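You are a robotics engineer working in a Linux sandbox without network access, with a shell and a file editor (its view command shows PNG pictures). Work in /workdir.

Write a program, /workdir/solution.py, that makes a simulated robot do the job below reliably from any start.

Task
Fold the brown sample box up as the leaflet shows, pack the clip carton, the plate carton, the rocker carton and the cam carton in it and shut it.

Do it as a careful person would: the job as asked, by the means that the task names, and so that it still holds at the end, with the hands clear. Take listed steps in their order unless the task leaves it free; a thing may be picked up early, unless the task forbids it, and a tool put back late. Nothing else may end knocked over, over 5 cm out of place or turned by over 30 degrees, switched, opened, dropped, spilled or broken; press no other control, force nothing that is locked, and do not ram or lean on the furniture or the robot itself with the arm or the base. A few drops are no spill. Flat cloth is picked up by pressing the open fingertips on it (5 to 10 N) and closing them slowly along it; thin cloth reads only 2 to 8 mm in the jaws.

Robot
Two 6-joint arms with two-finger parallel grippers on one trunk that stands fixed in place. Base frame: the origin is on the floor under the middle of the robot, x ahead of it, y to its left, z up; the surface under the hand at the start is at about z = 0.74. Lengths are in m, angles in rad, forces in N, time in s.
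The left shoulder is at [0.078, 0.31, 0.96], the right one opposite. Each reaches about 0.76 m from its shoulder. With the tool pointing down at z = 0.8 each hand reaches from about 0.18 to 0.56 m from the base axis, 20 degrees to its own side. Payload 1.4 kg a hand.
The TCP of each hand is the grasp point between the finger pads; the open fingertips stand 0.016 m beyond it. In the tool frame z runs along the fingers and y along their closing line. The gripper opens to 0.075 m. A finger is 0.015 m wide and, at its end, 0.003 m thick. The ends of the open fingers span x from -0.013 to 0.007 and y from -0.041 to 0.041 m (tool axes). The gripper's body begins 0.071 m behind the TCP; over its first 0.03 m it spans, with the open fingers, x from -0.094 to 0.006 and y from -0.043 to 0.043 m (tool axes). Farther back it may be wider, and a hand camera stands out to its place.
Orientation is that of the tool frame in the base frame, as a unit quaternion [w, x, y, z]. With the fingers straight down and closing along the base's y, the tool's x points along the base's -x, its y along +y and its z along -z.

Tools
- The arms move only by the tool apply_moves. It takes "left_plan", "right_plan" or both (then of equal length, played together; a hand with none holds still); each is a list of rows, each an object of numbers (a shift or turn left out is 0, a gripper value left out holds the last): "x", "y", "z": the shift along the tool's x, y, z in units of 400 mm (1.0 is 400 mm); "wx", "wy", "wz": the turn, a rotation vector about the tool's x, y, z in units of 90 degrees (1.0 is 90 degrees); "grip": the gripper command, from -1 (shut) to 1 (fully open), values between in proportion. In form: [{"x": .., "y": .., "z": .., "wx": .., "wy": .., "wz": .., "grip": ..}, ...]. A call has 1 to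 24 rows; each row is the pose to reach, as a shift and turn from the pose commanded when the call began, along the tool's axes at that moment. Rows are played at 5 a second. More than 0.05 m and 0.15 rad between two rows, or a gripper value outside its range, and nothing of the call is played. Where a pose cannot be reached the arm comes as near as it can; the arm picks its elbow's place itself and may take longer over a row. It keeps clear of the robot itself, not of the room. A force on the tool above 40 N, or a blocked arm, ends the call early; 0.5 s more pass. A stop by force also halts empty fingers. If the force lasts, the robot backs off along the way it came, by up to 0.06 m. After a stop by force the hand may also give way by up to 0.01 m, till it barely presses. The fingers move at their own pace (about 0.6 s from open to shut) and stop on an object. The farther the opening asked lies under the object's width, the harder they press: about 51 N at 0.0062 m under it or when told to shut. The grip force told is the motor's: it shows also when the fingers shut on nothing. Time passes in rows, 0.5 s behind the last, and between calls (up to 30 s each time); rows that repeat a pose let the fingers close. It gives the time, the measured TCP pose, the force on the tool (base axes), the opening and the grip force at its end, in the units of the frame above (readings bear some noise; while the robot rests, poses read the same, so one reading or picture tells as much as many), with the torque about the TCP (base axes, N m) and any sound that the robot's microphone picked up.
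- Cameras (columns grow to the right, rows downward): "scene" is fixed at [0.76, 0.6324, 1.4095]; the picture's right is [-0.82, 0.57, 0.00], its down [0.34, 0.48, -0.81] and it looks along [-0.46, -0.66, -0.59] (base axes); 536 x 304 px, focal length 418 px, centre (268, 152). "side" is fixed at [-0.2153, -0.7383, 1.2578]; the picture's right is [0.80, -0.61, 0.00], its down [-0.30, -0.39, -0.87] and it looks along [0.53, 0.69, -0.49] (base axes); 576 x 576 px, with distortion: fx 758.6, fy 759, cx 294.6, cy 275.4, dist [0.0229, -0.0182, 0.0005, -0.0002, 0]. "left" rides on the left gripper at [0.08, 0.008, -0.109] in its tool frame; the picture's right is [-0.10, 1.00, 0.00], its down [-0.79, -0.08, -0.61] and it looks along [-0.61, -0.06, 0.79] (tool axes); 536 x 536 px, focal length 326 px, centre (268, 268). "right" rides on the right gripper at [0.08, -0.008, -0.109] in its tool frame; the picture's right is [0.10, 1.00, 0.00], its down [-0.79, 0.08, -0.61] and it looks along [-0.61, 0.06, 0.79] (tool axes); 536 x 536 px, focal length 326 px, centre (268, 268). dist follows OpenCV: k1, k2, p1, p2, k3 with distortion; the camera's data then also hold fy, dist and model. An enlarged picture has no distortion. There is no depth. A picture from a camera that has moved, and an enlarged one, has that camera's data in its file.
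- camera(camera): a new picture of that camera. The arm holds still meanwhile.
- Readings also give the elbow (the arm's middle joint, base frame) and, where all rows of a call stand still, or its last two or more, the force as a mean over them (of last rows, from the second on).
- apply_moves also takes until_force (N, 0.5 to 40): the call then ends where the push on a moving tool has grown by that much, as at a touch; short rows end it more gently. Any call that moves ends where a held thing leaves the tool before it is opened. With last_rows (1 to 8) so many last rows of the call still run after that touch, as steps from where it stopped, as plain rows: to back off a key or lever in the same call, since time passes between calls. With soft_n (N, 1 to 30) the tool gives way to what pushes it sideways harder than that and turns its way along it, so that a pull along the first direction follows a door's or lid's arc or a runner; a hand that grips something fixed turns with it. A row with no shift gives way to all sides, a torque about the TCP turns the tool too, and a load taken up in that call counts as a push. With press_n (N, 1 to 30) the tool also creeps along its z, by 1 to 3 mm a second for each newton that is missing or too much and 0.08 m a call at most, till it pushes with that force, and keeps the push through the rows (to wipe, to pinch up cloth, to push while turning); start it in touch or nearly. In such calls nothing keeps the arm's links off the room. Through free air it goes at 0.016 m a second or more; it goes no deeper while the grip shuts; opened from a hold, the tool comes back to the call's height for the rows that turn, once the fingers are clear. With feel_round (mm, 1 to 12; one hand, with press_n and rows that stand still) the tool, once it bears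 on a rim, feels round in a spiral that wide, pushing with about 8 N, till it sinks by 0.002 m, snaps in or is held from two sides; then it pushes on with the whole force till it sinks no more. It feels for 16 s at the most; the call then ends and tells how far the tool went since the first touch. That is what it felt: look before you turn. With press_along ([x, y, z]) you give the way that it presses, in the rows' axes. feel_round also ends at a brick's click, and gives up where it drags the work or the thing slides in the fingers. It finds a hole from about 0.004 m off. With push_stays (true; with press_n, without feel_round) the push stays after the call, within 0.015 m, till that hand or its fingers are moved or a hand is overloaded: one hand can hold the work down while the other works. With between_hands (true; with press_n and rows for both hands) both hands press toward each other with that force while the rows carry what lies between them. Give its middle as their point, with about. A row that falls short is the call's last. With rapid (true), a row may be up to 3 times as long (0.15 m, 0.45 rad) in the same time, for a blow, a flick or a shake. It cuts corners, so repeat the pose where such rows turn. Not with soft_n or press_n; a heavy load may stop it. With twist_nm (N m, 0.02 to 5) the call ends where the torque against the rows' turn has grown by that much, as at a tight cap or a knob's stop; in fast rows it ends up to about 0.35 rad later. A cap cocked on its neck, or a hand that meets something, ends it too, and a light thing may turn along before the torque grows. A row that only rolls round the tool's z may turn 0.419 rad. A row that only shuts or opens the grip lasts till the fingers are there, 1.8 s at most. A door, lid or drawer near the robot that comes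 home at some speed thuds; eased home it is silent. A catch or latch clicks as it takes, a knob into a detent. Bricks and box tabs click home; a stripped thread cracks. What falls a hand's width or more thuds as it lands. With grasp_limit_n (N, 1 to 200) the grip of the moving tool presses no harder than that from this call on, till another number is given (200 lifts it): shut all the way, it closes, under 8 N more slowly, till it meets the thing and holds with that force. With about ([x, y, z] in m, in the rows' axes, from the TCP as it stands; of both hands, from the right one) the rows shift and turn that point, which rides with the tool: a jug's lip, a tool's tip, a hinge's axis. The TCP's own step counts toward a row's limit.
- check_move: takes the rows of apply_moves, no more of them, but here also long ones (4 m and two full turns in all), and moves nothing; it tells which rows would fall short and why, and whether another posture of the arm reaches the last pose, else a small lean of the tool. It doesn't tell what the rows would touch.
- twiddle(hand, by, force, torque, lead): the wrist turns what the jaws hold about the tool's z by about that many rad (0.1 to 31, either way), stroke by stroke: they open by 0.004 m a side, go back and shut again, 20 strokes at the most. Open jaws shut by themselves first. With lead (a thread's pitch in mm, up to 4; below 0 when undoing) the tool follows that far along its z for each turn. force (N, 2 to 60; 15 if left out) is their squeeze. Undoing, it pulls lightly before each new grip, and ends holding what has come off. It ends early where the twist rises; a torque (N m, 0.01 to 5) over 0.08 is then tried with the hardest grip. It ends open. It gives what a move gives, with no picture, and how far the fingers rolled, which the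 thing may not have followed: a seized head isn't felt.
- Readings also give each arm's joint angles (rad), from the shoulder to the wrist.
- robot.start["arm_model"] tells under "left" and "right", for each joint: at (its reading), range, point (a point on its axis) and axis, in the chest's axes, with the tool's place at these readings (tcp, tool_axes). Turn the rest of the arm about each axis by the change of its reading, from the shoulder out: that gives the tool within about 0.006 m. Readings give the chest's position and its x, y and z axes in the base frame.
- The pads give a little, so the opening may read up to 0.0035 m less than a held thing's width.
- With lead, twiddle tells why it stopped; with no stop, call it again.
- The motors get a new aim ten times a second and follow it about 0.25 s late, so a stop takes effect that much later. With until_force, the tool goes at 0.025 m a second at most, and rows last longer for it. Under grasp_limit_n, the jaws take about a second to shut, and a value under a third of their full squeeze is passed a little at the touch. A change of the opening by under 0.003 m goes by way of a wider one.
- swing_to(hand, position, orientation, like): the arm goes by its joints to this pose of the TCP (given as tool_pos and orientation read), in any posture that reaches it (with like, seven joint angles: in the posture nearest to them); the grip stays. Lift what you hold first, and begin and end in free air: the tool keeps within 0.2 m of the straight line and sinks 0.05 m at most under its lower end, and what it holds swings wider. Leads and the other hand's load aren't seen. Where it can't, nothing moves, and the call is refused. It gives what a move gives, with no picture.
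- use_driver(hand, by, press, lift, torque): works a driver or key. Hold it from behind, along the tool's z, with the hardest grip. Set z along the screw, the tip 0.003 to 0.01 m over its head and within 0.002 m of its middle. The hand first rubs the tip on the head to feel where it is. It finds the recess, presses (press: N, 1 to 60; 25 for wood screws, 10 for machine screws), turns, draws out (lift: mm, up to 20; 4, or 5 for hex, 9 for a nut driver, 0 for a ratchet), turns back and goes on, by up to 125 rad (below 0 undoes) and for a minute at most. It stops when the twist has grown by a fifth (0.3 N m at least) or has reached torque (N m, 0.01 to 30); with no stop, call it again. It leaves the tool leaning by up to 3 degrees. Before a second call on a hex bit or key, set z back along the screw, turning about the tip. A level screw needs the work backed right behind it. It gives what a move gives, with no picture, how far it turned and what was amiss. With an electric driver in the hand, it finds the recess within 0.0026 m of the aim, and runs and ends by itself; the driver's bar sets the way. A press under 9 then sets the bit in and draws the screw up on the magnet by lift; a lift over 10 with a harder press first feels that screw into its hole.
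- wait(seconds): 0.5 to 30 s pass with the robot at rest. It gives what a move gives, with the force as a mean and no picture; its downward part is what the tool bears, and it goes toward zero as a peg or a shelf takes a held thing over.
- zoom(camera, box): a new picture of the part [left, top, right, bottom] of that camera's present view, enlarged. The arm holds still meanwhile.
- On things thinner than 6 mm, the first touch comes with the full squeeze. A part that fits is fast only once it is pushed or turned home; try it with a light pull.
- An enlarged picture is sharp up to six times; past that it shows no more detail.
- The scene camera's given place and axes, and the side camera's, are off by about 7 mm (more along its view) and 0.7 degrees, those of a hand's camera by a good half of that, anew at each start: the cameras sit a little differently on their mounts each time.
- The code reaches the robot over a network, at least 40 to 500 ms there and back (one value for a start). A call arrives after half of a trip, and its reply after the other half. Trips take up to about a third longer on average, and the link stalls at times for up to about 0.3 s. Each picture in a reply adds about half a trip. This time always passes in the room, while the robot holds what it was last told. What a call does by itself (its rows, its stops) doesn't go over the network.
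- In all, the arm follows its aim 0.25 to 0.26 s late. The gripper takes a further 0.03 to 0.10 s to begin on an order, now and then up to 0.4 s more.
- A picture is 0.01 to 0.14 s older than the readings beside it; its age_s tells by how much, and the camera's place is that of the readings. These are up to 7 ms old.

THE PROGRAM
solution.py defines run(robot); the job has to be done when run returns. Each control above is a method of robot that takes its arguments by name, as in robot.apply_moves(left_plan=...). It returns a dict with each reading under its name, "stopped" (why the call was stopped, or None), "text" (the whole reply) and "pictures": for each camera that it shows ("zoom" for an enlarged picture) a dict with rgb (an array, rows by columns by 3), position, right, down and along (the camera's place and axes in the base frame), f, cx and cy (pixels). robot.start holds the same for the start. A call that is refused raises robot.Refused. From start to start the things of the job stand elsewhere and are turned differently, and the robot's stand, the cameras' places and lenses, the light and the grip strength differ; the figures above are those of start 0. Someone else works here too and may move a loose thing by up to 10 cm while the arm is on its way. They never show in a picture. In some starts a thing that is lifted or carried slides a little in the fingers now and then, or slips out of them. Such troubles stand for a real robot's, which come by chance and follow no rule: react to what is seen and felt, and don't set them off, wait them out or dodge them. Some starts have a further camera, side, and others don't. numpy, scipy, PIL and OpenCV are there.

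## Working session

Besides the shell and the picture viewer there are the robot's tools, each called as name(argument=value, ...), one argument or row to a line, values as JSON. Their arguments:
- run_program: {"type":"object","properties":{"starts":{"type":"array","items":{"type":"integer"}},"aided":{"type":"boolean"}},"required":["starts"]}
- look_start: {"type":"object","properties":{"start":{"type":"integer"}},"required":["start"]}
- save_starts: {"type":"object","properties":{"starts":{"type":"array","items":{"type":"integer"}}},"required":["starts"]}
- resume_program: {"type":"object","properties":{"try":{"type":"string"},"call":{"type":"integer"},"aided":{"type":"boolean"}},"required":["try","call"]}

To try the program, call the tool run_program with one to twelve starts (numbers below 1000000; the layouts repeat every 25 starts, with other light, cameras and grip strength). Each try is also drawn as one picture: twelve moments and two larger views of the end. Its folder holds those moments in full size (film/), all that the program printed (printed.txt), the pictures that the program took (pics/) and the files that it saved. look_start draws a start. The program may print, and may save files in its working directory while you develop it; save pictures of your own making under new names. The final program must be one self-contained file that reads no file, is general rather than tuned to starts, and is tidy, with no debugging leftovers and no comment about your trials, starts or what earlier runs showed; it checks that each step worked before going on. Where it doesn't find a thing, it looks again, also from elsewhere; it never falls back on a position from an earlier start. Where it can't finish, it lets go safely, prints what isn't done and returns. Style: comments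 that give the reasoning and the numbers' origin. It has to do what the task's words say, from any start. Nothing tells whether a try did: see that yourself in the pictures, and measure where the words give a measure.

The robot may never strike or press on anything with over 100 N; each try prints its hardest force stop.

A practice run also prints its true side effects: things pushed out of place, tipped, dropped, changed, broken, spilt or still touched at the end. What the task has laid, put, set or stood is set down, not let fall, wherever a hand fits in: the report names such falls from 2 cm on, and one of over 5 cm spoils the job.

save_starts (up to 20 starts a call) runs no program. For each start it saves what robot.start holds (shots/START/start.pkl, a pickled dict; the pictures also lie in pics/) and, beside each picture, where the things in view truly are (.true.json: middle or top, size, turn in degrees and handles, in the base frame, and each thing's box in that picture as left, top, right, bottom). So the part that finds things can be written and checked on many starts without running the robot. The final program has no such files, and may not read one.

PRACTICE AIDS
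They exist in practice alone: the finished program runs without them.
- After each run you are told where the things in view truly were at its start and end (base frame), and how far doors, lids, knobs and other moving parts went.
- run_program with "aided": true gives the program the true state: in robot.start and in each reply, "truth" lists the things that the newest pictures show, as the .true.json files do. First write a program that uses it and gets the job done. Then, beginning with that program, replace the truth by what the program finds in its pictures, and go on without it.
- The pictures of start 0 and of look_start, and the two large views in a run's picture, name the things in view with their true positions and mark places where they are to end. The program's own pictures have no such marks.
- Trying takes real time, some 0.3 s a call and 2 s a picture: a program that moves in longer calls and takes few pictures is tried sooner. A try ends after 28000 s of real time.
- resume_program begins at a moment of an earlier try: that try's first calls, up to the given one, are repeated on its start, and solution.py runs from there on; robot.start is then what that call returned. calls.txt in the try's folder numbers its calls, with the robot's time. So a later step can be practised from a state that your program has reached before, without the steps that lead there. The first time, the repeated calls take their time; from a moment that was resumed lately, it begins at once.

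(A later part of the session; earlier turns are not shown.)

```bash
cd /workdir && sed -n 298,371p src/60_sight.py; cat src/40_plan.py
```

```text
    "rocker carton": lambda warm, green: (warm > 0.9) & (green < -0.28),  # red
    "cam carton": lambda warm, green: (warm < 0.5) & (green > 0.17),  # green
}


def climb(score, start, steps, rounds):
    """The numbers near a start that score best, by ever finer steps along each."""
    best, value = np.array(start, float), score(start)
    for fineness in 0.5 ** np.arange(rounds).repeat(2):
        for step in np.vstack([np.diag(steps), -np.diag(steps)]) * fineness:
            while (better := score(best + step)) > value:
                best, value = best + step, better
    return best, value


def hulls_of(mask):
    """The convex hulls of a mask's patches, with those that nearly touch taken as one."""
    labels, hulls = ndimage.label(ndimage.maximum_filter(mask, 5))[0] * mask, np.zeros(mask.shape, np.uint8)
    for i in np.flatnonzero(np.bincount(labels.ravel())[1:] > 20) + 1:
        fill(hulls, np.argwhere(labels == i)[:, ::-1])
    return hulls


def fit_carton(views, name, near, panels, posture):
    """How well a carton of this colour matches the views near a point (1 at best), and its pose. The panels may hide a part."""
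    def corners(place, swollen=1):
        return [apply(on_table(*place), apply(posture, CARTON_CORNERS) * swollen)]

    def score(place):
        return sum(view.covered(image, corners(place)) for view, image in zip(views, evidence))

    views = [view for view in views if view.sees(corners((*near, 0))[0]).mean() > 0.7]
    views = sorted(views, key=lambda view: np.linalg.norm(view.camera[:3, 3] - (*near, TABLE)))[:4]
    if not views:
        return 0.0, None
    hulls, clear = [view.hulls[name] for view in views], [view.past(panels, (*near, TABLE + 0.01)) for view in views]
    # The label's coloured border is too thin to show from afar, so white beside a hull counts nearly as much.
    # In front of the box, so does all that is bluer than card.
    pale = [view.label | (view.warm < 0.5) & view.silhouette(panels) for view in views]
    evidence = [np.float32(np.where(hull, 1, np.where(likely > sum(view.hulls.values()), 0.8, -1))) * mask
                for view, hull, likely, mask in zip(views, hulls, pale, clear)]
    place, _ = max((climb(score, (*near, yaw), (0.008, 0.008, 12), 5) for yaw in range(0, 180, 45)), key=lambda fit: fit[1])
    area = sum(max(view.covered(mask, corners(place)), view.covered(view.free, corners(place)) * 0.7)
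               for view, mask in zip(views, clear)) + 1
    own, around = (sum(view.covered(hull, corners(place, swollen)) for view, hull in zip(views, hulls))
                   for swollen in (1, (1.6, 1.8, 1)))
    return min(score(place) - 2 * (around - own), 1.5 * own) / area, on_table(*place) @ posture


def slip_of(view, name, held):
    """How far a carton has slid along the jaws from its pose in the tool frame. Up to 4 mm are the picture's own error."""
    evidence, tool = np.float32((2.0 * view.hulls[name] - 1) * view.free), view.arm.pose
    corners, along = apply(tool @ held, CARTON_CORNERS), unit(np.cross(Z, tool[:3, 1]))
    slip = climb(lambda slip: view.covered(evidence, [corners + slip * along]), [0], [0.004], 3)[0]
    return slip * (abs(slip) > 0.004) * along


def spots_of(views, name):
    """Places on the table that show a carton's colour, the nearest to the robot first."""
    likely = ndimage.gaussian_filter(from_above(views, lambda view: view.coloured(name), CARTON[2] / 2 * MM)[0], 3)
    return sorted(CELLS[(likely > 0.1) & (likely == ndimage.maximum_filter(likely, 15))], key=np.linalg.norm)


def find_carton(views, name, panels, near=None):
    """The pose of a carton, wherever these views show it or else near an earlier pose; None if they don't."""
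    spots = spots_of(views, name)
    if near is not None:
        spots = [near[:2, 3]] + [spot for spot in spots if np.linalg.norm(spot - near[:2, 3]) < 0.13]
    fits = [fit_carton(views, name, spot, panels, np.eye(4)) for spot in spots]
    score, carton = max(fits + [(0.52, None)], key=lambda fit: fit[0])
    fits = [fit_carton(views, name, spot, panels, posture) for spot in spots for posture in STANDING if near is not None and score < 0.7]
    return max(fits + [(0.85, carton)], key=lambda fit: fit[0])[1]


# ---------------------------------------------------------------- planning

BEAM = np.array([[-0.2, -0.45, 0.79], [0.16, 0.45, 0.865]])  # the crossbeam that the arms stand on
COLUMN_RADIUS = 0.085  # of the column under it
ROOM_NEEDED, ROOM_WANTED = 0.006, 0.03
SELF_MARGIN = 0.01  # about what the robot keeps between the commanded poses of its arms
ROOM_PER_RAD = 0.2  # to weigh a joint's room to its limit against a distance

BULK = np.r_[0, 9, 10, 14, 23, 24, FINGERS.stop:len(RADII) - 1]  # the balls that matter between the arms

# One way to do a step: its keys by phase, how much less it is liked (in m of room), and what it was made from.
Way = namedtuple("Way", "phases dislike style", defaults=[()])
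# What the other hand does meanwhile: its choice of ways to press, during which phases, the shapes that the box
# goes through then, and the balls that must not meet the box.
Help = namedtuple("Help", "choice phases shapes keeps_off", defaults=[ALL_BALLS])
Plan = namedtuple("Plan", "cost room side way helps")
NO_PLAN = Plan(np.inf, -1.0, None, None, [])
Rated = namedtuple("Rated", "ways cost room balls aimed")


def outline_of(way):
    """A few keys that stand for the whole motion, each with the name of its phase."""
    return [(phase, keys[i]) for phase, keys in way.phases.items()
            for i in sorted({*range(0, len(keys), min(4, max(len(keys) // 2, 1))), len(keys) - 1})]


class Choice:
    """Ways to do the same thing, with the keys that outline them in one array."""

    def __init__(self, ways):
        self.ways, self.dislike = ways, np.array([way.dislike for way in ways])
        self.keys = stacked([stacked([k for _, k in outline_of(way)]) for way in ways])


def between(a, b):
    """The least distance between two arms, for each row of poses of the first against all poses of the second."""
    a, b, radii = a[..., BULK, :], b[..., BULK, :].reshape(-1, 3), RADII[BULK]
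    d = (cdist(a.reshape(-1, 3), b) - np.tile(radii, len(b) // len(radii))).min(1)
    return (d.reshape(a.shape[:-1]) - radii).reshape(len(a), -1).min(1)


def tightness(room):
    return np.maximum(ROOM_WANTED - room, 0) ** 2 / ROOM_WANTED + (room < ROOM_NEEDED) * 0.2


def pressing(R, point, place, press, dislike, coming_from=None):
    """The way to press down with the fingertips. The jaws stay ajar, or they would count as gripping.

    A fingertip that leans by about 48 degrees has no hold on card, so no way uses that lean.
    """
    down = key(R, point, place, 4, force=-press * Z)
    coming_from = Z / 2 - R[:, 2] if coming_from is None else coming_from
    above = down._replace(T=pose(p=coming_from * (65 - place[2] * 2 / 3) * MM) @ down.T, force=np.zeros(3))
    return Way({"above": [above], "down": [down]}, dislike)


@functools.lru_cache
def pins(spots, press, leans=(18, 32, 43)):
    """Ways to pin the blank at one of these spots, the first ones best. A pin withstands nearly half its press sideways."""
    ways = []
    for camera_side in range(0, 360, 45):
        for lean, toward in [(0, 0), *itertools.product(leans, range(0, 360, 30))]:
            R = facing(camera_side, lean, toward)
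            ways += [pressing(R, lowest_corner(R, 4), spot, press, lean * 1e-4 + i * 0.003) for i, spot in enumerate(spots)]
    return Choice(ways)


class Planner:
    """Chooses among ways by the room that they leave to the joints' limits and to all that is in the way."""

    def __init__(self, arms, scene):
        self.arms, self.scene = arms, scene
        self.tried = []  # a step that has to be repeated is done in another way than before, if a good one is left

    def static_room(self, side, centres):
        hand, r = centres[..., :-5, :], RADII[:-5]
        own = np.linalg.norm(hand[..., None, :] - centres[..., None, -2:, :], axis=-1).min(-1) - RADII[-1]
        stand = block_distance(hand, ARM_BASE[side] - 0.1 * Z, ARM_BASE[side] + 0.02 * Z) - 0.065
        room = np.minimum.reduce([own, stand, block_distance(hand, *BEAM), self.scene.ground.distance(hand)]) - r
        return np.minimum(room.min(-1), (hand[..., 2] - r - TABLE - 0.01)[..., BEHIND_FINGERS].min(-1))

    def rate(self, choice, side, step, box, shapes, part):
        """Those ways that one hand can take. Only this part of its balls has to keep off the box."""
        arm, frames = self.arms[side], box @ step.moves
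        T = frames[:, None] @ choice.keys.T[:, None]  # by way, frame and key
        q = joints_for(side, T)
        limits = joint_room(q - arm.errors[0])
        fit = np.flatnonzero(limits.min((1, 2)) > 0)
        if not len(fit):
            return Rated([], [], [], [], [])
        T, keys = T[fit], Key(*(field[fit] for field in choice.keys))
        aims, gaps = np.stack([arm.aim(frame, keys) for frame in frames], 1), keys.gap[:, None]
        centres, aimed = balls(side, q[fit], gaps), balls(side, aims, gaps)
        boxes = frames if step.name == "box" else [box] * len(frames)
        local = np.stack([apply(inv(B), centres[:, i, :, part]) for i, B in enumerate(boxes)], 1)
        tips = centres[..., (0, len(FINGER_BALLS)), :]
        rooms = [ROOM_PER_RAD * np.minimum(limits[fit], joint_room(aims)),
                 self.static_room(side, centres),
                 # The robot holds back from itself by the commanded pose, so that one needs room too.
                 block_distance(aimed, *BEAM) - RADII - 0.005,
                 # An arm that is aimed too far from where it stands counts as blocked.
                 0.05 + 0.004 * np.linalg.norm(keys.force, axis=-1).max(1)[:, None, None]
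                 - np.linalg.norm((chain(side, aims)[2] - T)[..., :3, 3], axis=-1),
                 3 * (np.min([box_distance(local, folds) for folds in shapes], 0) - RADII[part]),  # the box's place is known best
                 np.where(tips[..., 2] < TABLE + 0.012, self.scene.ground.on_table(tips) - 0.005, 1)]
        rooms = np.array([room.reshape(len(fit), -1).min(1) for room in rooms])
        repeats = [self.tried.count((step.name, side, choice.ways[i].style)) for i in fit]
        cost = tightness(rooms).sum(0) + choice.dislike[fit] + 0.006 * np.array(repeats)
        for name, carton in self.scene.cartons.items():
            if name != step.name:
                cost += np.clip(0.006 - carton_distance(centres, RADII, carton).min((1, 2, 3)), 0, 0.015)
        order = [i for i in np.argsort(cost) if rooms[:, i].min() > 0]
        return Rated([choice.ways[i] for i in fit[order]], cost[order], rooms.min(0)[order], centres[order], aimed[order])

    def card_clears(self, step, box):
        """Whether the panels that a step raises get past the beam, which the flat blank may lie under."""
        points = [np.vstack(folded(box, folds)) for h in step.helps for folds in h.shapes[1:]]
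        return all(block_distance(own, *BEAM).min() > 0.012 for own in points)

    def plan(self, step, box):
        """The best way to do a step if the box lies so, with the other hand's part in it."""
        best = NO_PLAN
        for side in SIDES if self.card_clears(step, box) else ():
            own = self.rate(step.choice, side, step, box, [step.folds], step.keeps_off)
            helpers = [self.rate(h.choice, OTHER[side], step, box, h.shapes, h.keeps_off) for h in step.helps if own.ways]
            if not all(rated.ways for rated in helpers):
                continue
            for way, cost, room, centres, aimed in zip(*own):
                if cost + sum(rated.cost[0] for rated in helpers) > best.cost - 0.001:
                    break
                chosen = []
                for h, rated in zip(step.helps, helpers):
                    meanwhile = [h.phases is None or phase in h.phases for phase, _ in outline_of(way)]
                    keys = slice(None if h.phases else -1, None)  # it may come or go in the middle of the step
                    gaps = np.min([between(theirs[:, i, keys], c[meanwhile]) - margin
                                   for ours, theirs, margin in ((centres, rated.balls, 0.003), (aimed, rated.aimed, SELF_MARGIN))
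                                   for i, c in enumerate(ours)], 0)
                    i = np.argmin(rated.cost + tightness(gaps))
                    cost, room = cost + rated.cost[i] + tightness(gaps[i]), min(room, rated.room[i], gaps[i])
                    chosen.append(rated.ways[i])
                if room > 0 and cost < best.cost:
                    best = Plan(cost, room, side, way, chosen)
        return best

    def free_room(self, side, q, gap, alone=False):
        """The room of an arm that is to touch nothing; alone, if the other arm will make way."""
        centres = balls(side, q, gap)
        box = box_distance(apply(inv(self.scene.box), centres), self.scene.folds) - RADII
        above = (centres[..., 2] - RADII).min(-1) - TABLE - 0.03
        room = np.minimum.reduce([self.static_room(side, centres), box.min(-1), above])
        return room if alone else np.minimum(room, between(centres, self.arms[OTHER[side]].balls))

    def rests(self, side):
        """Postures high above the table, from the middle to the arm's own side."""
        s = 1 if side == "left" else -1
        poses = [pose(facing(180 + s * turn, lean), ARM_BASE[side] + reach * heading(s * turn) + height * Z)
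                 for turn in (-35, -10, 15, 38, 60) for reach, height, lean in ((0.27, 0.0, 8), (0.36, 0.08, 25))]
        return joints_for(side, np.array(poses))

    def route(self, side, goal):
        """Postures to swing through to a goal: straight if that is clear, else by way of higher ones."""
        arm = self.arms[side]
        start = arm.q

        def shifted(q, shift):
            return joints_for(side, pose(p=shift) @ chain(side, q)[2])

        def postures(*stops):
            return np.vstack([stops[0]] + [np.linspace(a, b, 3 + int(np.abs(b - a).max() / 0.1)) for a, b in zip(stops, stops[1:])])

        def room(*stops):
            return self.free_room(side, postures(*stops), arm.gap).min()

        def is_clear(stops, growth):
            """Only near its ends may a route be as tight as they are: the room asked for grows with the distance from them."""
            q = postures(*stops)
            rooms, places = self.free_room(side, q, arm.gap), chain(side, q)[2][:, :3, 3]
            asked = (rooms[[0, -1]] - 0.003 + growth * cdist(places, places[[0, -1]])).min(1)
            return all(joint_room(q) > 0.02 for q in stops[1:-1]) and (rooms >= np.minimum(asked, 0.015 + growth / 5)).all()

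        def way_out(q):
            """Short straight moves from a tight place toward more room."""
            stops = [q]
            while len(stops) < 4 and room(stops[-1]) < 0.03:
                tries = [shifted(stops[-1], 0.04 * unit(v)) for v in itertools.product((-1, 0, 1), (-1, 0, 1), (0.3, 1.5))]
                tries = [q for q in tries if joint_room(q) > 0.02 and room(stops[-1], q) > room(stops[-1]) - 0.001]
                if not tries:
                    break
                stops.append(max(tries, key=room))
            return stops

        for ends, growth in ((lambda q: [q], 0.1), (way_out, 0.1), (way_out, 0)):
            out, back = ends(start), ends(goal)[::-1]
            a, b = out[-1], back[0]
            middles = [[]]
            for height in (0.05, 0.1, 0.16):
                middles += [[shifted((a + b) / 2, height * Z)], [shifted(a, height * Z), shifted(b, height * Z)]]
            for rest in sorted(self.rests(side), key=lambda q: abs(2 * q[0] - a[0] - b[0])):
                middles += [[rest], [np.r_[rest[:5], a[5]], np.r_[rest[:5], b[5]]]]
            if not growth:
                middles += [[q] for q in np.random.default_rng(0).normal((a + b) / 2, 0.5, (150, 6)) if joint_room(q) > 0.02]
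            for middle in middles:
                if is_clear([a, *middle, b], growth):
                    return out[1:] + middle + back
        return None
```

```bash
cd /workdir && cat exp/x.py | head -60; echo ------; cat exp/z.py | head -60; echo -----; cat exp/aid.py | head -50; echo ----; cat t91.py t92.py t94.py | cut -c1-220
```

```text
for p in 'Roll.tuck Roll.close Roll.shut Shut.wings Shut.catch Shut.curl Shut.tuck Shut.enter Shut.home Shut.leave'.split(): FILM[p]=('scene',(0,0,40),0.3)
_go2=Hands.go
def go2(self,phase,*a,**k):
    _go2(self,phase,*a,**k)
    if isinstance(self.step,Shut) and 'Shut.'+phase in FILM and '' in TRUTH:
        Bi=inv(true_box()); c=apply(Bi,TRUTH['lid']['centre'])/MM; l=TRUTH['lid']['now']; f=TRUTH['lid flap']['now']
        b=min(np.arange(30,100,.5),key=lambda b:np.linalg.norm(lid_point(b,l,71.5)-c[1:]))
        a=self.rig.arms[self.side]; T=inv(GAUGE[0]@true_box())@a.pose; tips=sorted(apply(T,np.array([(7,s*a.gap/2,TIP) for s in(1,-1)])*MM)/MM,key=lambda p:p[1])
        log(f'        b {b:.0f} T {b+l:.0f} f {f:.0f} edge',ints(lid_point(b,l,LID+36.5*cos(f),36.5*sin(f))),'end',ints(lid_point(b,l,LID)),'tips',*[ints(t[1:]) for t in tips],f'tilt {math.atan2(-T[1,2],-T[2,2])/DEG:.0f}')
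Hands.go=go2
_go3=Hands.go; _put=Hands.put_down
def go3(self,phase,*a,**k):
    if isinstance(self.step,Shut) and phase=='catch': self.eyes.picture(self.side)
    _go3(self,phase,*a,**k)
    if isinstance(self.step,Shut) and phase in('wings','catch','curl','tuck','enter'): self.eyes.picture(self.side)
def put(self,side,way):
    if isinstance(self.step,Shut) and self.begun: self.eyes.picture(side)
    _put(self,side,way)
Hands.go=go3; Hands.put_down=put
------

def peek(h,tag):
    h.rig.call('camera',camera='scene'); A=angles(); a=h.rig.arms[h.side]; Bi=inv(h.frame); T=Bi@a.pose
    tips=sorted(apply(T,np.array([(7,s*a.gap/2,TIP) for s in(1,-1)])*MM)/MM,key=lambda p:p[1])
    w,t,i=[A.get(k,np.nan) for k in('front wall','wall top','inner wall')]
    if np.isnan(w+t+i): return log('      ',tag,A)
    c=np.array([HALF_BASE,1.5])+45*heading(w)[:2]+7*heading(w+t)[:2]; d=tips[0][1:]-c; u=heading(w+t+i)[:2]
    o=h.rig.arms[h.helper]
    log(f'      {tag} w{w:.0f} t{t:.0f} i{i:.0f} along {d@u:.0f} off {d[0]*u[1]-d[1]*u[0]:.0f} tips',*[ints(p[1:]) for p in tips],'F',ints((Bi[:3,:3]@a.force)[1:]),f'sq{a.squeeze:.0f} H{o.force[2]:.0f}',slid(h))
_go5=Hands.go
def go5(self,phase,pace=25,**k):
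    _go5(self,phase,pace,**k)
    if isinstance(self.step,Roll) and phase in('raise','over'): peek(self,phase[:2])
Hands.go=go5
_harder=Hands.bear_down
def harder(self,side,force):
    if force!=18: peek(self,'p')
    _harder(self,side,force); peek(self,'P' if side==self.side else 'PP')
Hands.bear_down=harder
-----
COUNT={}; T0=time.time(); BUDGET=[4200]
_attempt2=Job.attempt
def attempt2(self,step,plan):
    k=(type(step).__name__,step.name); COUNT[k]=COUNT.get(k,0)+1
    if COUNT[k]>{'Pinch':14,'Slide':12,'Shift':14,'Carry':10,'Drag':8,'Shut':4,'Roll':4}.get(k[0],5) or time.time()-T0>BUDGET[0]: raise Enough(f'too many {k}')
    _attempt2(self,step,plan)
Job.attempt=attempt2
----
from off import *
import glob,os
E=[]
for d in sorted(glob.glob('runs/095_*')+glob.glob('runs/081_*')):
    run=os.path.basename(d); first={}
    for r in records(run):
        if r['kind']=='shot' and '' in r['truth']:
            T=r['truth']; b=T['']; B=on_table(*b['centre'][:2],b['yaw']-180)
            for n,t in T.items():
                if 'carton' in n and t['t']==r['t'] and b['t']==r['t'] and n not in first:
                    p=apply(inv(B),np.array(t['centre']))/MM
                    if max(abs(p[:2]))<60 and p[2]<16 and r['folds']['back wall']>12: first[n]=(*np.round(p[:2]).astype(int).tolist(),int(round(wrap(t['yaw']-b['yaw'],180))))
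    print(run,*first.values()); E+=first.values()
E=np.array(E); print(abs(E[:,0]).mean(),abs(E[:,0]).std(),[(E[s*E[:,1]>0,1].mean(),E[s*E[:,1]>0,1].std()) for s in(1,-1)])
from off import *
import glob,os,re
for d in sorted(glob.glob('runs/095_*')+glob.glob('runs/081_*')):
    run=os.path.basename(d); L=open(d+'/log.txt').read(); R=[r for r in records(run) if r['kind']=='shot']
    for m in re.finditer(r'#(\d+) Carry (\w+) (\w)\d+ cam (-?\d+) lean (\d+)>(-?\d+).*?to (\S+)\n((?:  .*\n)+)',L):
        call,name,side,cam,lean,ldir,to,body=m.groups(); call=int(call); n=name+' carton'
        if 'open:' not in body: continue
        S=[r for r in R if r['call']>call][:8]; 
        def loc(r):
            T=r['truth']; b=T['']; B=on_table(*b['centre'][:2],b['yaw']-180); return apply(inv(B),np.array(T[n]['centre']))/MM
        ov=[r for r in S if r['truth'][n]['t']==r['t'] and loc(r)[2]>50]
        if not ov: continue
        ov=ov[0]; fin=[r for r in S if r['call']>ov['call'] and r['truth'][n]['t']==r['t']]
        if not fin: continue
        tgt=apply(inv(ov['box']),np.r_[[float(x)*MM for x in to.split(',')[:2]],TABLE])/MM
        h=ov['cam']; T=inv(ov['box'])@chain(h,ov['read'][h][0])[2]; a=unit(np.cross(Z,T[:3,1])); a*=np.sign(a@T[:3,0]); c=np.cross(Z,a)
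        ln=math.asin(-T[:3,2]@a)/DEG
        e=lambda p:np.array([int(x) for x in re.search(p+r': err (\S+)',body).group(1).split(',')])
        o,f=loc(ov)-tgt,loc(fin[0])-tgt
        print(run[-3:],name[:4],side,f'dir {bearing(a):4.0f} lean {ln:3.0f} | down {e("grip")[2]:2d} z {loc(ov)[2]:3.0f} | over {o@a:3.0f} near {e("near")@a:3.0f} low {e("lower")@a:3.0f} {e("lower")[2]:2d} open {e("open"
from off import *
import glob,os,re
from multiprocessing import Pool
def one(d):
    out=[]
    run=os.path.basename(d); L=open(d+'/log.txt').read(); A=list(records(run)); R=[r for r in A if r['kind']=='shot']
    arms={h:Arm(h,[r for r in A if r['kind']=='start'][0]['start']) for h in SIDES}; cal=[r for r in A if r['kind']=='cal'][0]
    for h in SIDES: arms[h].set_errors(cal['errors'][h])
    def view(r):
        for h,a in arms.items(): a.q,a.gap=r['read'][h]; a.reading=chain(h,a.q)[2]
        return View(arms[r['cam']],arms[OTHER[r['cam']]],r['pic'])
    for r in R[:6]: view(r)
    for m in re.finditer(r'#(\d+) Carry (\w+) (\w)\d+ cam (-?\d+) lean (\d+)>(-?\d+).*?to (\S+)\n((?:  .*\n)+)',L):
        call,name,side,cam,lean,ldir,to,body=m.groups(); call=int(call); n=name+' carton'
        if 'near:' not in body: continue
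        S=[r for r in R if r['call']>call][:2]
        def loc(r):
            T=r['truth']; b=T['']; B=on_table(*b['centre'][:2],b['yaw']-180); return apply(inv(B),np.array(T[n]['centre']))/MM
        ov=[r for r in S if r['truth'][n]['t']==r['t'] and loc(r)[2]>50]
        if not ov: continue
        ov=ov[0]; v=view(ov); tool=v.arm.pose; a=unit(np.cross(Z,tool[:3,1])); a*=np.sign(a@tool[:3,0]); ln=round(math.asin(-tool[:3,2]@a)/DEG/15)*15
        held=inv(key(facing(90 if v.arm.gap>48 else 0,ln),(0,0,TIP-6),(0,0,11),0).T)
        folds=ov['folds']; B=Shape(refine([v],numbers_of(ov['box'],folds),np.r_[0.008,0.008,2,[4 if x in loose(folds) else .01 for x in PANELS]],(14,6,3))[0]).box
        C=apply(tool@held,CARTON_CORNERS); true=apply(B,loc(ov)*MM)-C.mean(0)
        ev=np.float32((2.0*v.hulls[n]-1)*v.free)
        s1=climb(lambda s:v.covered(ev,[C+s*a]),[0],[.004],3)[0]; s2=climb(lambda s:v.covered(ev,[C+s[0]*a+s[1]*Z]),[0,0],[.004,.002],3)[0]
        ray=unit(v.camera[:3,3]-C.mean(0)); ray=unit(ray-tool[:3,1]*(ray@tool[:3,1])); up=np.cross(ray,tool[:3,1])
        s3=climb(lambda s:v.covered(ev,[C+s[1]*ray+s[0]*up]),[0,0],[.002,.004],3)[0]; s3=s3[1]*ray+s3[0]*up
        out.append((ln,true@a/MM,true[2]/MM,s1[0]/MM,s2[0]/MM,s2[1]/MM,s3@a/MM,s3[2]/MM,ray[2],int(run[-3:]),ov['call']))
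    return out
E=np.array(sum(Pool(8).map(one,sorted(glob.glob('runs/095_*')+glob.glob('runs/081_*'))),[])); np.save('v/slip.npy',E)
for ln in sorted(set(E[:,0])):
    e=E[E[:,0]==ln]; rms=lambda x:f'{x.mean():.1f}±{x.std():.1f} max {abs(x).max():.0f}'
    print(ln,len(e),f'sin {e[:,8].mean():.2f}','none',rms(e[:,1]),'| now',rms(e[:,1]-e[:,3]*(abs(e[:,3])>4)),'| 1d',rms(e[:,1]-e[:,3]),'| 2d',rms(e[:,1]-e[:,4]),'| ray',rms(e[:,1]-e[:,6]),'| z',rms(e[:,2]),rms(e[:,2]-e[:
print(E[abs(E[:,1])>5].round(0).astype(int))
```

```bash
cd /workdir && sed -n '/def way(self, sense, lean, aside)/,/^        return Way/p' old/src_v12/50_steps.py; grep -h -E "^\s+(ra|ov) w" runs/079_*/log.txt 2>/dev/null | head -5; for d in runs/081_* runs/095_*; do echo -n "$(basename $d): "; grep -h -E "^\s+(ra|ov) w" $d/log.txt | head -2 | sed -E 's/ +/ /g; s/tips.*//' | tr '\n' '|'; grep -c "Roll" $d/log.txt; done
```

```text
081_start437:  ra w72 t37 i9 along 26 off 2 | ov w94 t53 i13 along 21 off 1 |2
081_start438:  ra w15 t45 i6 along 36 off -70 | ov w11 t56 i5 along 1 off -47 |5
081_start439:  ra w65 t46 i12 along 35 off 3 | ov w92 t49 i16 along 29 off -1 |1
081_start440:  ra w80 t17 i22 along 25 off 3 | ov w94 t34 i32 along 21 off -1 |1
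081_start441:  ra w63 t48 i13 along 35 off 2 | ov w93 t49 i15 along 28 off -1 |1
081_start442:  ra w67 t43 i12 along 35 off 2 | ov w93 t46 i14 along 26 off 1 |1
081_start443:  ra w68 t38 i12 along 31 off 1 | ov w92 t43 i19 along 26 off -1 |1
081_start444:  ra w66 t50 i12 along 30 off 2 | ov w93 t52 i13 along 25 off -1 |1
081_start445:  ra w71 t35 i12 along 31 off 0 | ov w92 t38 i25 along 24 off -2 |2
081_start447:  ra w72 t34 i13 along 29 off 1 | ov w94 t48 i17 along 23 off -1 |1
081_start448:  ra w68 t39 i10 along 36 off -1 | ov w92 t42 i17 along 31 off -4 |1
081_start449:  ra w72 t25 i20 along 34 off 1 | ov w93 t35 i28 along 28 off -1 |1
095_start462:  ra w79 t17 i23 along 25 off 4 | ov w95 t39 i34 along 22 off 0 |2
095_start463:  ra w77 t24 i14 along 32 off 1 | ov w93 t45 i20 along 26 off -1 |1
095_start464:  ra w79 t24 i8 along 26 off 0 | ov w94 t52 i13 along 23 off -2 |1
095_start465:  ra w82 t14 i23 along 25 off 6 | ov w95 t35 i34 along 21 off 1 |1
095_start466:  ra w81 t24 i7 along 24 off 1 | ov w94 t53 i12 along 19 off -2 |2
095_start467:  ra w79 t28 i8 along 27 off 3 | ov w95 t50 i12 along 21 off -1 |2
095_start468:  ra w76 t27 i9 along 27 off -0 | ov w93 t47 i14 along 24 off -3 |1
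095_start469:  ra w73 t29 i8 along 29 off -2 | ov w93 t43 i12 along 25 off -6 |1
095_start470:  ra w76 t23 i13 along 29 off -0 | ov w93 t46 i18 along 24 off -2 |1
095_start471:  ra w76 t24 i14 along 32 off 1 | ov w93 t40 i21 along 26 off -3 |1
095_start472:  ra w81 t27 i8 along 25 off 4 | ov w96 t56 i12 along 19 off 1 |2
095_start473:  ra w7 t39 i9 along 26 off -73 | ov w9 t42 i10 along -12 off -50 |2
```

```bash
cd /workdir && sed -n '/^class Roll/,/^def lid_point/p' old/src_v12/50_steps.py | sed -n '/def way/,/def run/p' | head -60; echo ======; sed -n '/^class Roll/,/^def lid_point/p' old/src_v13/50_steps.py | sed -n '/def beneath/,/return Way/p'; ls runs | sed -E 's/_start.*//' | uniq -c | tail -32 | tr '\n' ' '
```

```text
    def way(self, sense, lean, under, aside):
        def at(ahead, height, tilt, gap=3, force=(0, 0), grip=None):
            return key(jaw_axes(Y, sense, tilt, lean), (7, -sense * gap / 2, TIP), (-sense * aside, HALF_BASE + ahead, height),
                       gap, grip, (0, *force))

        def beneath(wall, bent, reach):
            """Where the fingertip is when its back bears the inner wall; wall and wall top measure 52 mm."""
            ahead, height, _ = 52 * heading(wall) + reach * heading(wall + bent) + 3 * heading(wall + bent - 90)
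            return ahead, max(height + CARD / 2, 4)

        def rising(wall, bent, reach, gap, push=2.5):
            """The inner wall gives by 18 degrees under the push; the fingertip trails, so it aims well inside the edge."""
            ahead, height = beneath(wall, max(bent, self.bent + min(18, wall - self.wall)), reach)
            return at(ahead, height, under, gap, push * unit((-height, ahead)))

        def rolled(angle, press, short=0):
            """The inner tip on the inner wall, which points so far below the level; the outer tip stays put."""
            ahead, height = -4 - self.REACH * cos(angle) - 4 * sin(angle), 54 - (self.REACH + 4) * sin(angle)
            gap = math.hypot(2 - ahead, height - 20)
            return at(ahead, height, math.atan2(20 - height, max(2 - ahead, 25)) / DEG, gap, (self.pull * cos(angle), -press), gap - short)

        if self.fresh:
            start = beneath(self.wall - 12, self.bent, 32)
            down = at(max(beneath(self.wall, self.bent, WALL)[0] + 14, start[0]), start[1], under)
            # The jaws open wide early, so that the outer tip comes at the front wall from outside and not from above.
            raising = [at(*start, under)] + [rising(wall, 0, 21, np.interp(wall, (25, 65), (3, FULL_GAP)))
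                                             for wall in np.linspace(self.wall, 82, 10)]
            over = [rising(87, 58, 26, FULL_GAP, 3), rising(87, 76, 31, 62, 3), at(-34, 58, under, 50, (0, -4))]
        else:
            # The inner wall is now too limp to lift by, so the outer tip stands the wall up.
            down, raising = at(-20, 64, -35, FULL_GAP), [at(-45, 70, -35, FULL_GAP, (-2.5, 0)), at(-59, 77, -35, FULL_GAP, (-5, 0))]
            over = [at(-34, 66, -40, 48, (-5, 0))] * 6 + [at(-29, 50, -35, 39, (-4, -2))] * 2
        return Way({
            "above": [raised(down, 65)],
            "down": [down],
            "raise": raising,
            "over": over,
            "tuck": [at(-35, 54, -30, 50, (self.pull, -4)), *[at(-38, 42, -30, 50, (self.pull, -5))] * 2],
            "close": [rolled(30, 6), rolled(40, 7)],
            "push": [rolled(50, 8, 3), rolled(60, 8, 4), rolled(60, 8, 4)],
            "shut": [rolled(75, 8, 6), rolled(90, 8, 10), rolled(90, 8, 12), rolled(90, 8, 12)],
            "held": [at(-8.5, 22, 3, 10, (0, -4), 0)] * 2,
            "eased": [at(-13.5, 22, 3, 15)] * 2,
            "open": [at(-40, 22, 0, FULL_GAP)],
            "leave": [at(-40, 50, 0, FULL_GAP), at(-20, 100, 0, FULL_GAP)],
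        }, abs(lean - 15) * 2e-4 + (under + 35) * 3e-4)

    def run(self, hands):
======
        def beneath(wall, bent, reach):
            """Where the fingertip is when its back bears the inner wall; wall and wall top measure 52 mm."""
            ahead, height, _ = 52 * heading(wall) + reach * heading(wall + bent) + 3 * heading(wall + bent - 90)
            return ahead, max(height + CARD / 2, 4)

        def rising(wall, bent, reach, gap, push=2.5):
            """The inner wall gives by 18 degrees under the push; the fingertip trails, so it aims well inside the edge."""
            ahead, height = beneath(wall, max(bent, self.bent + min(18, wall - self.wall)), reach)
            return at(ahead, height, under, gap, push * unit((-height, ahead)))

        def rolled(angle, press, short=0):
            """The inner tip on the inner wall, which points so far below the level; the outer tip stays put."""
            ahead, height = -4 - self.REACH * cos(angle) - 4 * sin(angle), 54 - (self.REACH + 4) * sin(angle)
            gap = math.hypot(2 - ahead, height - 20)
            return at(ahead, height, math.atan2(20 - height, max(2 - ahead, 25)) / DEG, gap, (self.pull * cos(angle), -press), gap - short)

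        if self.fresh:
            start = beneath(self.wall - 12, self.bent, 32)
            down = at(max(beneath(self.wall, self.bent, WALL)[0] + 14, start[0]), start[1], under)
            # The jaws open wide early, so that the outer tip comes at the front wall from outside and not from above.
            raising = [at(*start, under)] + [rising(wall, 0, 21, np.interp(wall, (25, 65), (3, FULL_GAP)))
                                             for wall in np.linspace(self.wall, 82, 10)]
            over = [rising(87, 58, 26, FULL_GAP, 3), rising(87, 76, 31, 62, 3), at(-34, 58, under, 50, (0, -4))]
        else:
            # The inner wall is now too limp to lift by, so the outer tip stands the wall up.
            down, raising = at(-20, 64, -35, FULL_GAP), [at(-45, 70, -35, FULL_GAP, (-2.5, 0)), at(-59, 77, -35, FULL_GAP, (-5, 0))]
            over = [at(-34, 66, -40, 48, (-5, 0))] * 6 + [at(-29, 50, -35, 39, (-4, -2))] * 2
        return Way({
      1 066       1 067       6 068       8 069      12 070       4 071       2 072      12 073       1 074       1 075      12 076      12 077      12 078      12 079       8 080      12 081       1 082       1 083       1 084       1 085       1 086       1 087       1 088       1 089       1 090       1 091       1 092       1 093       1 094      12 095       1 096       2 097 
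```

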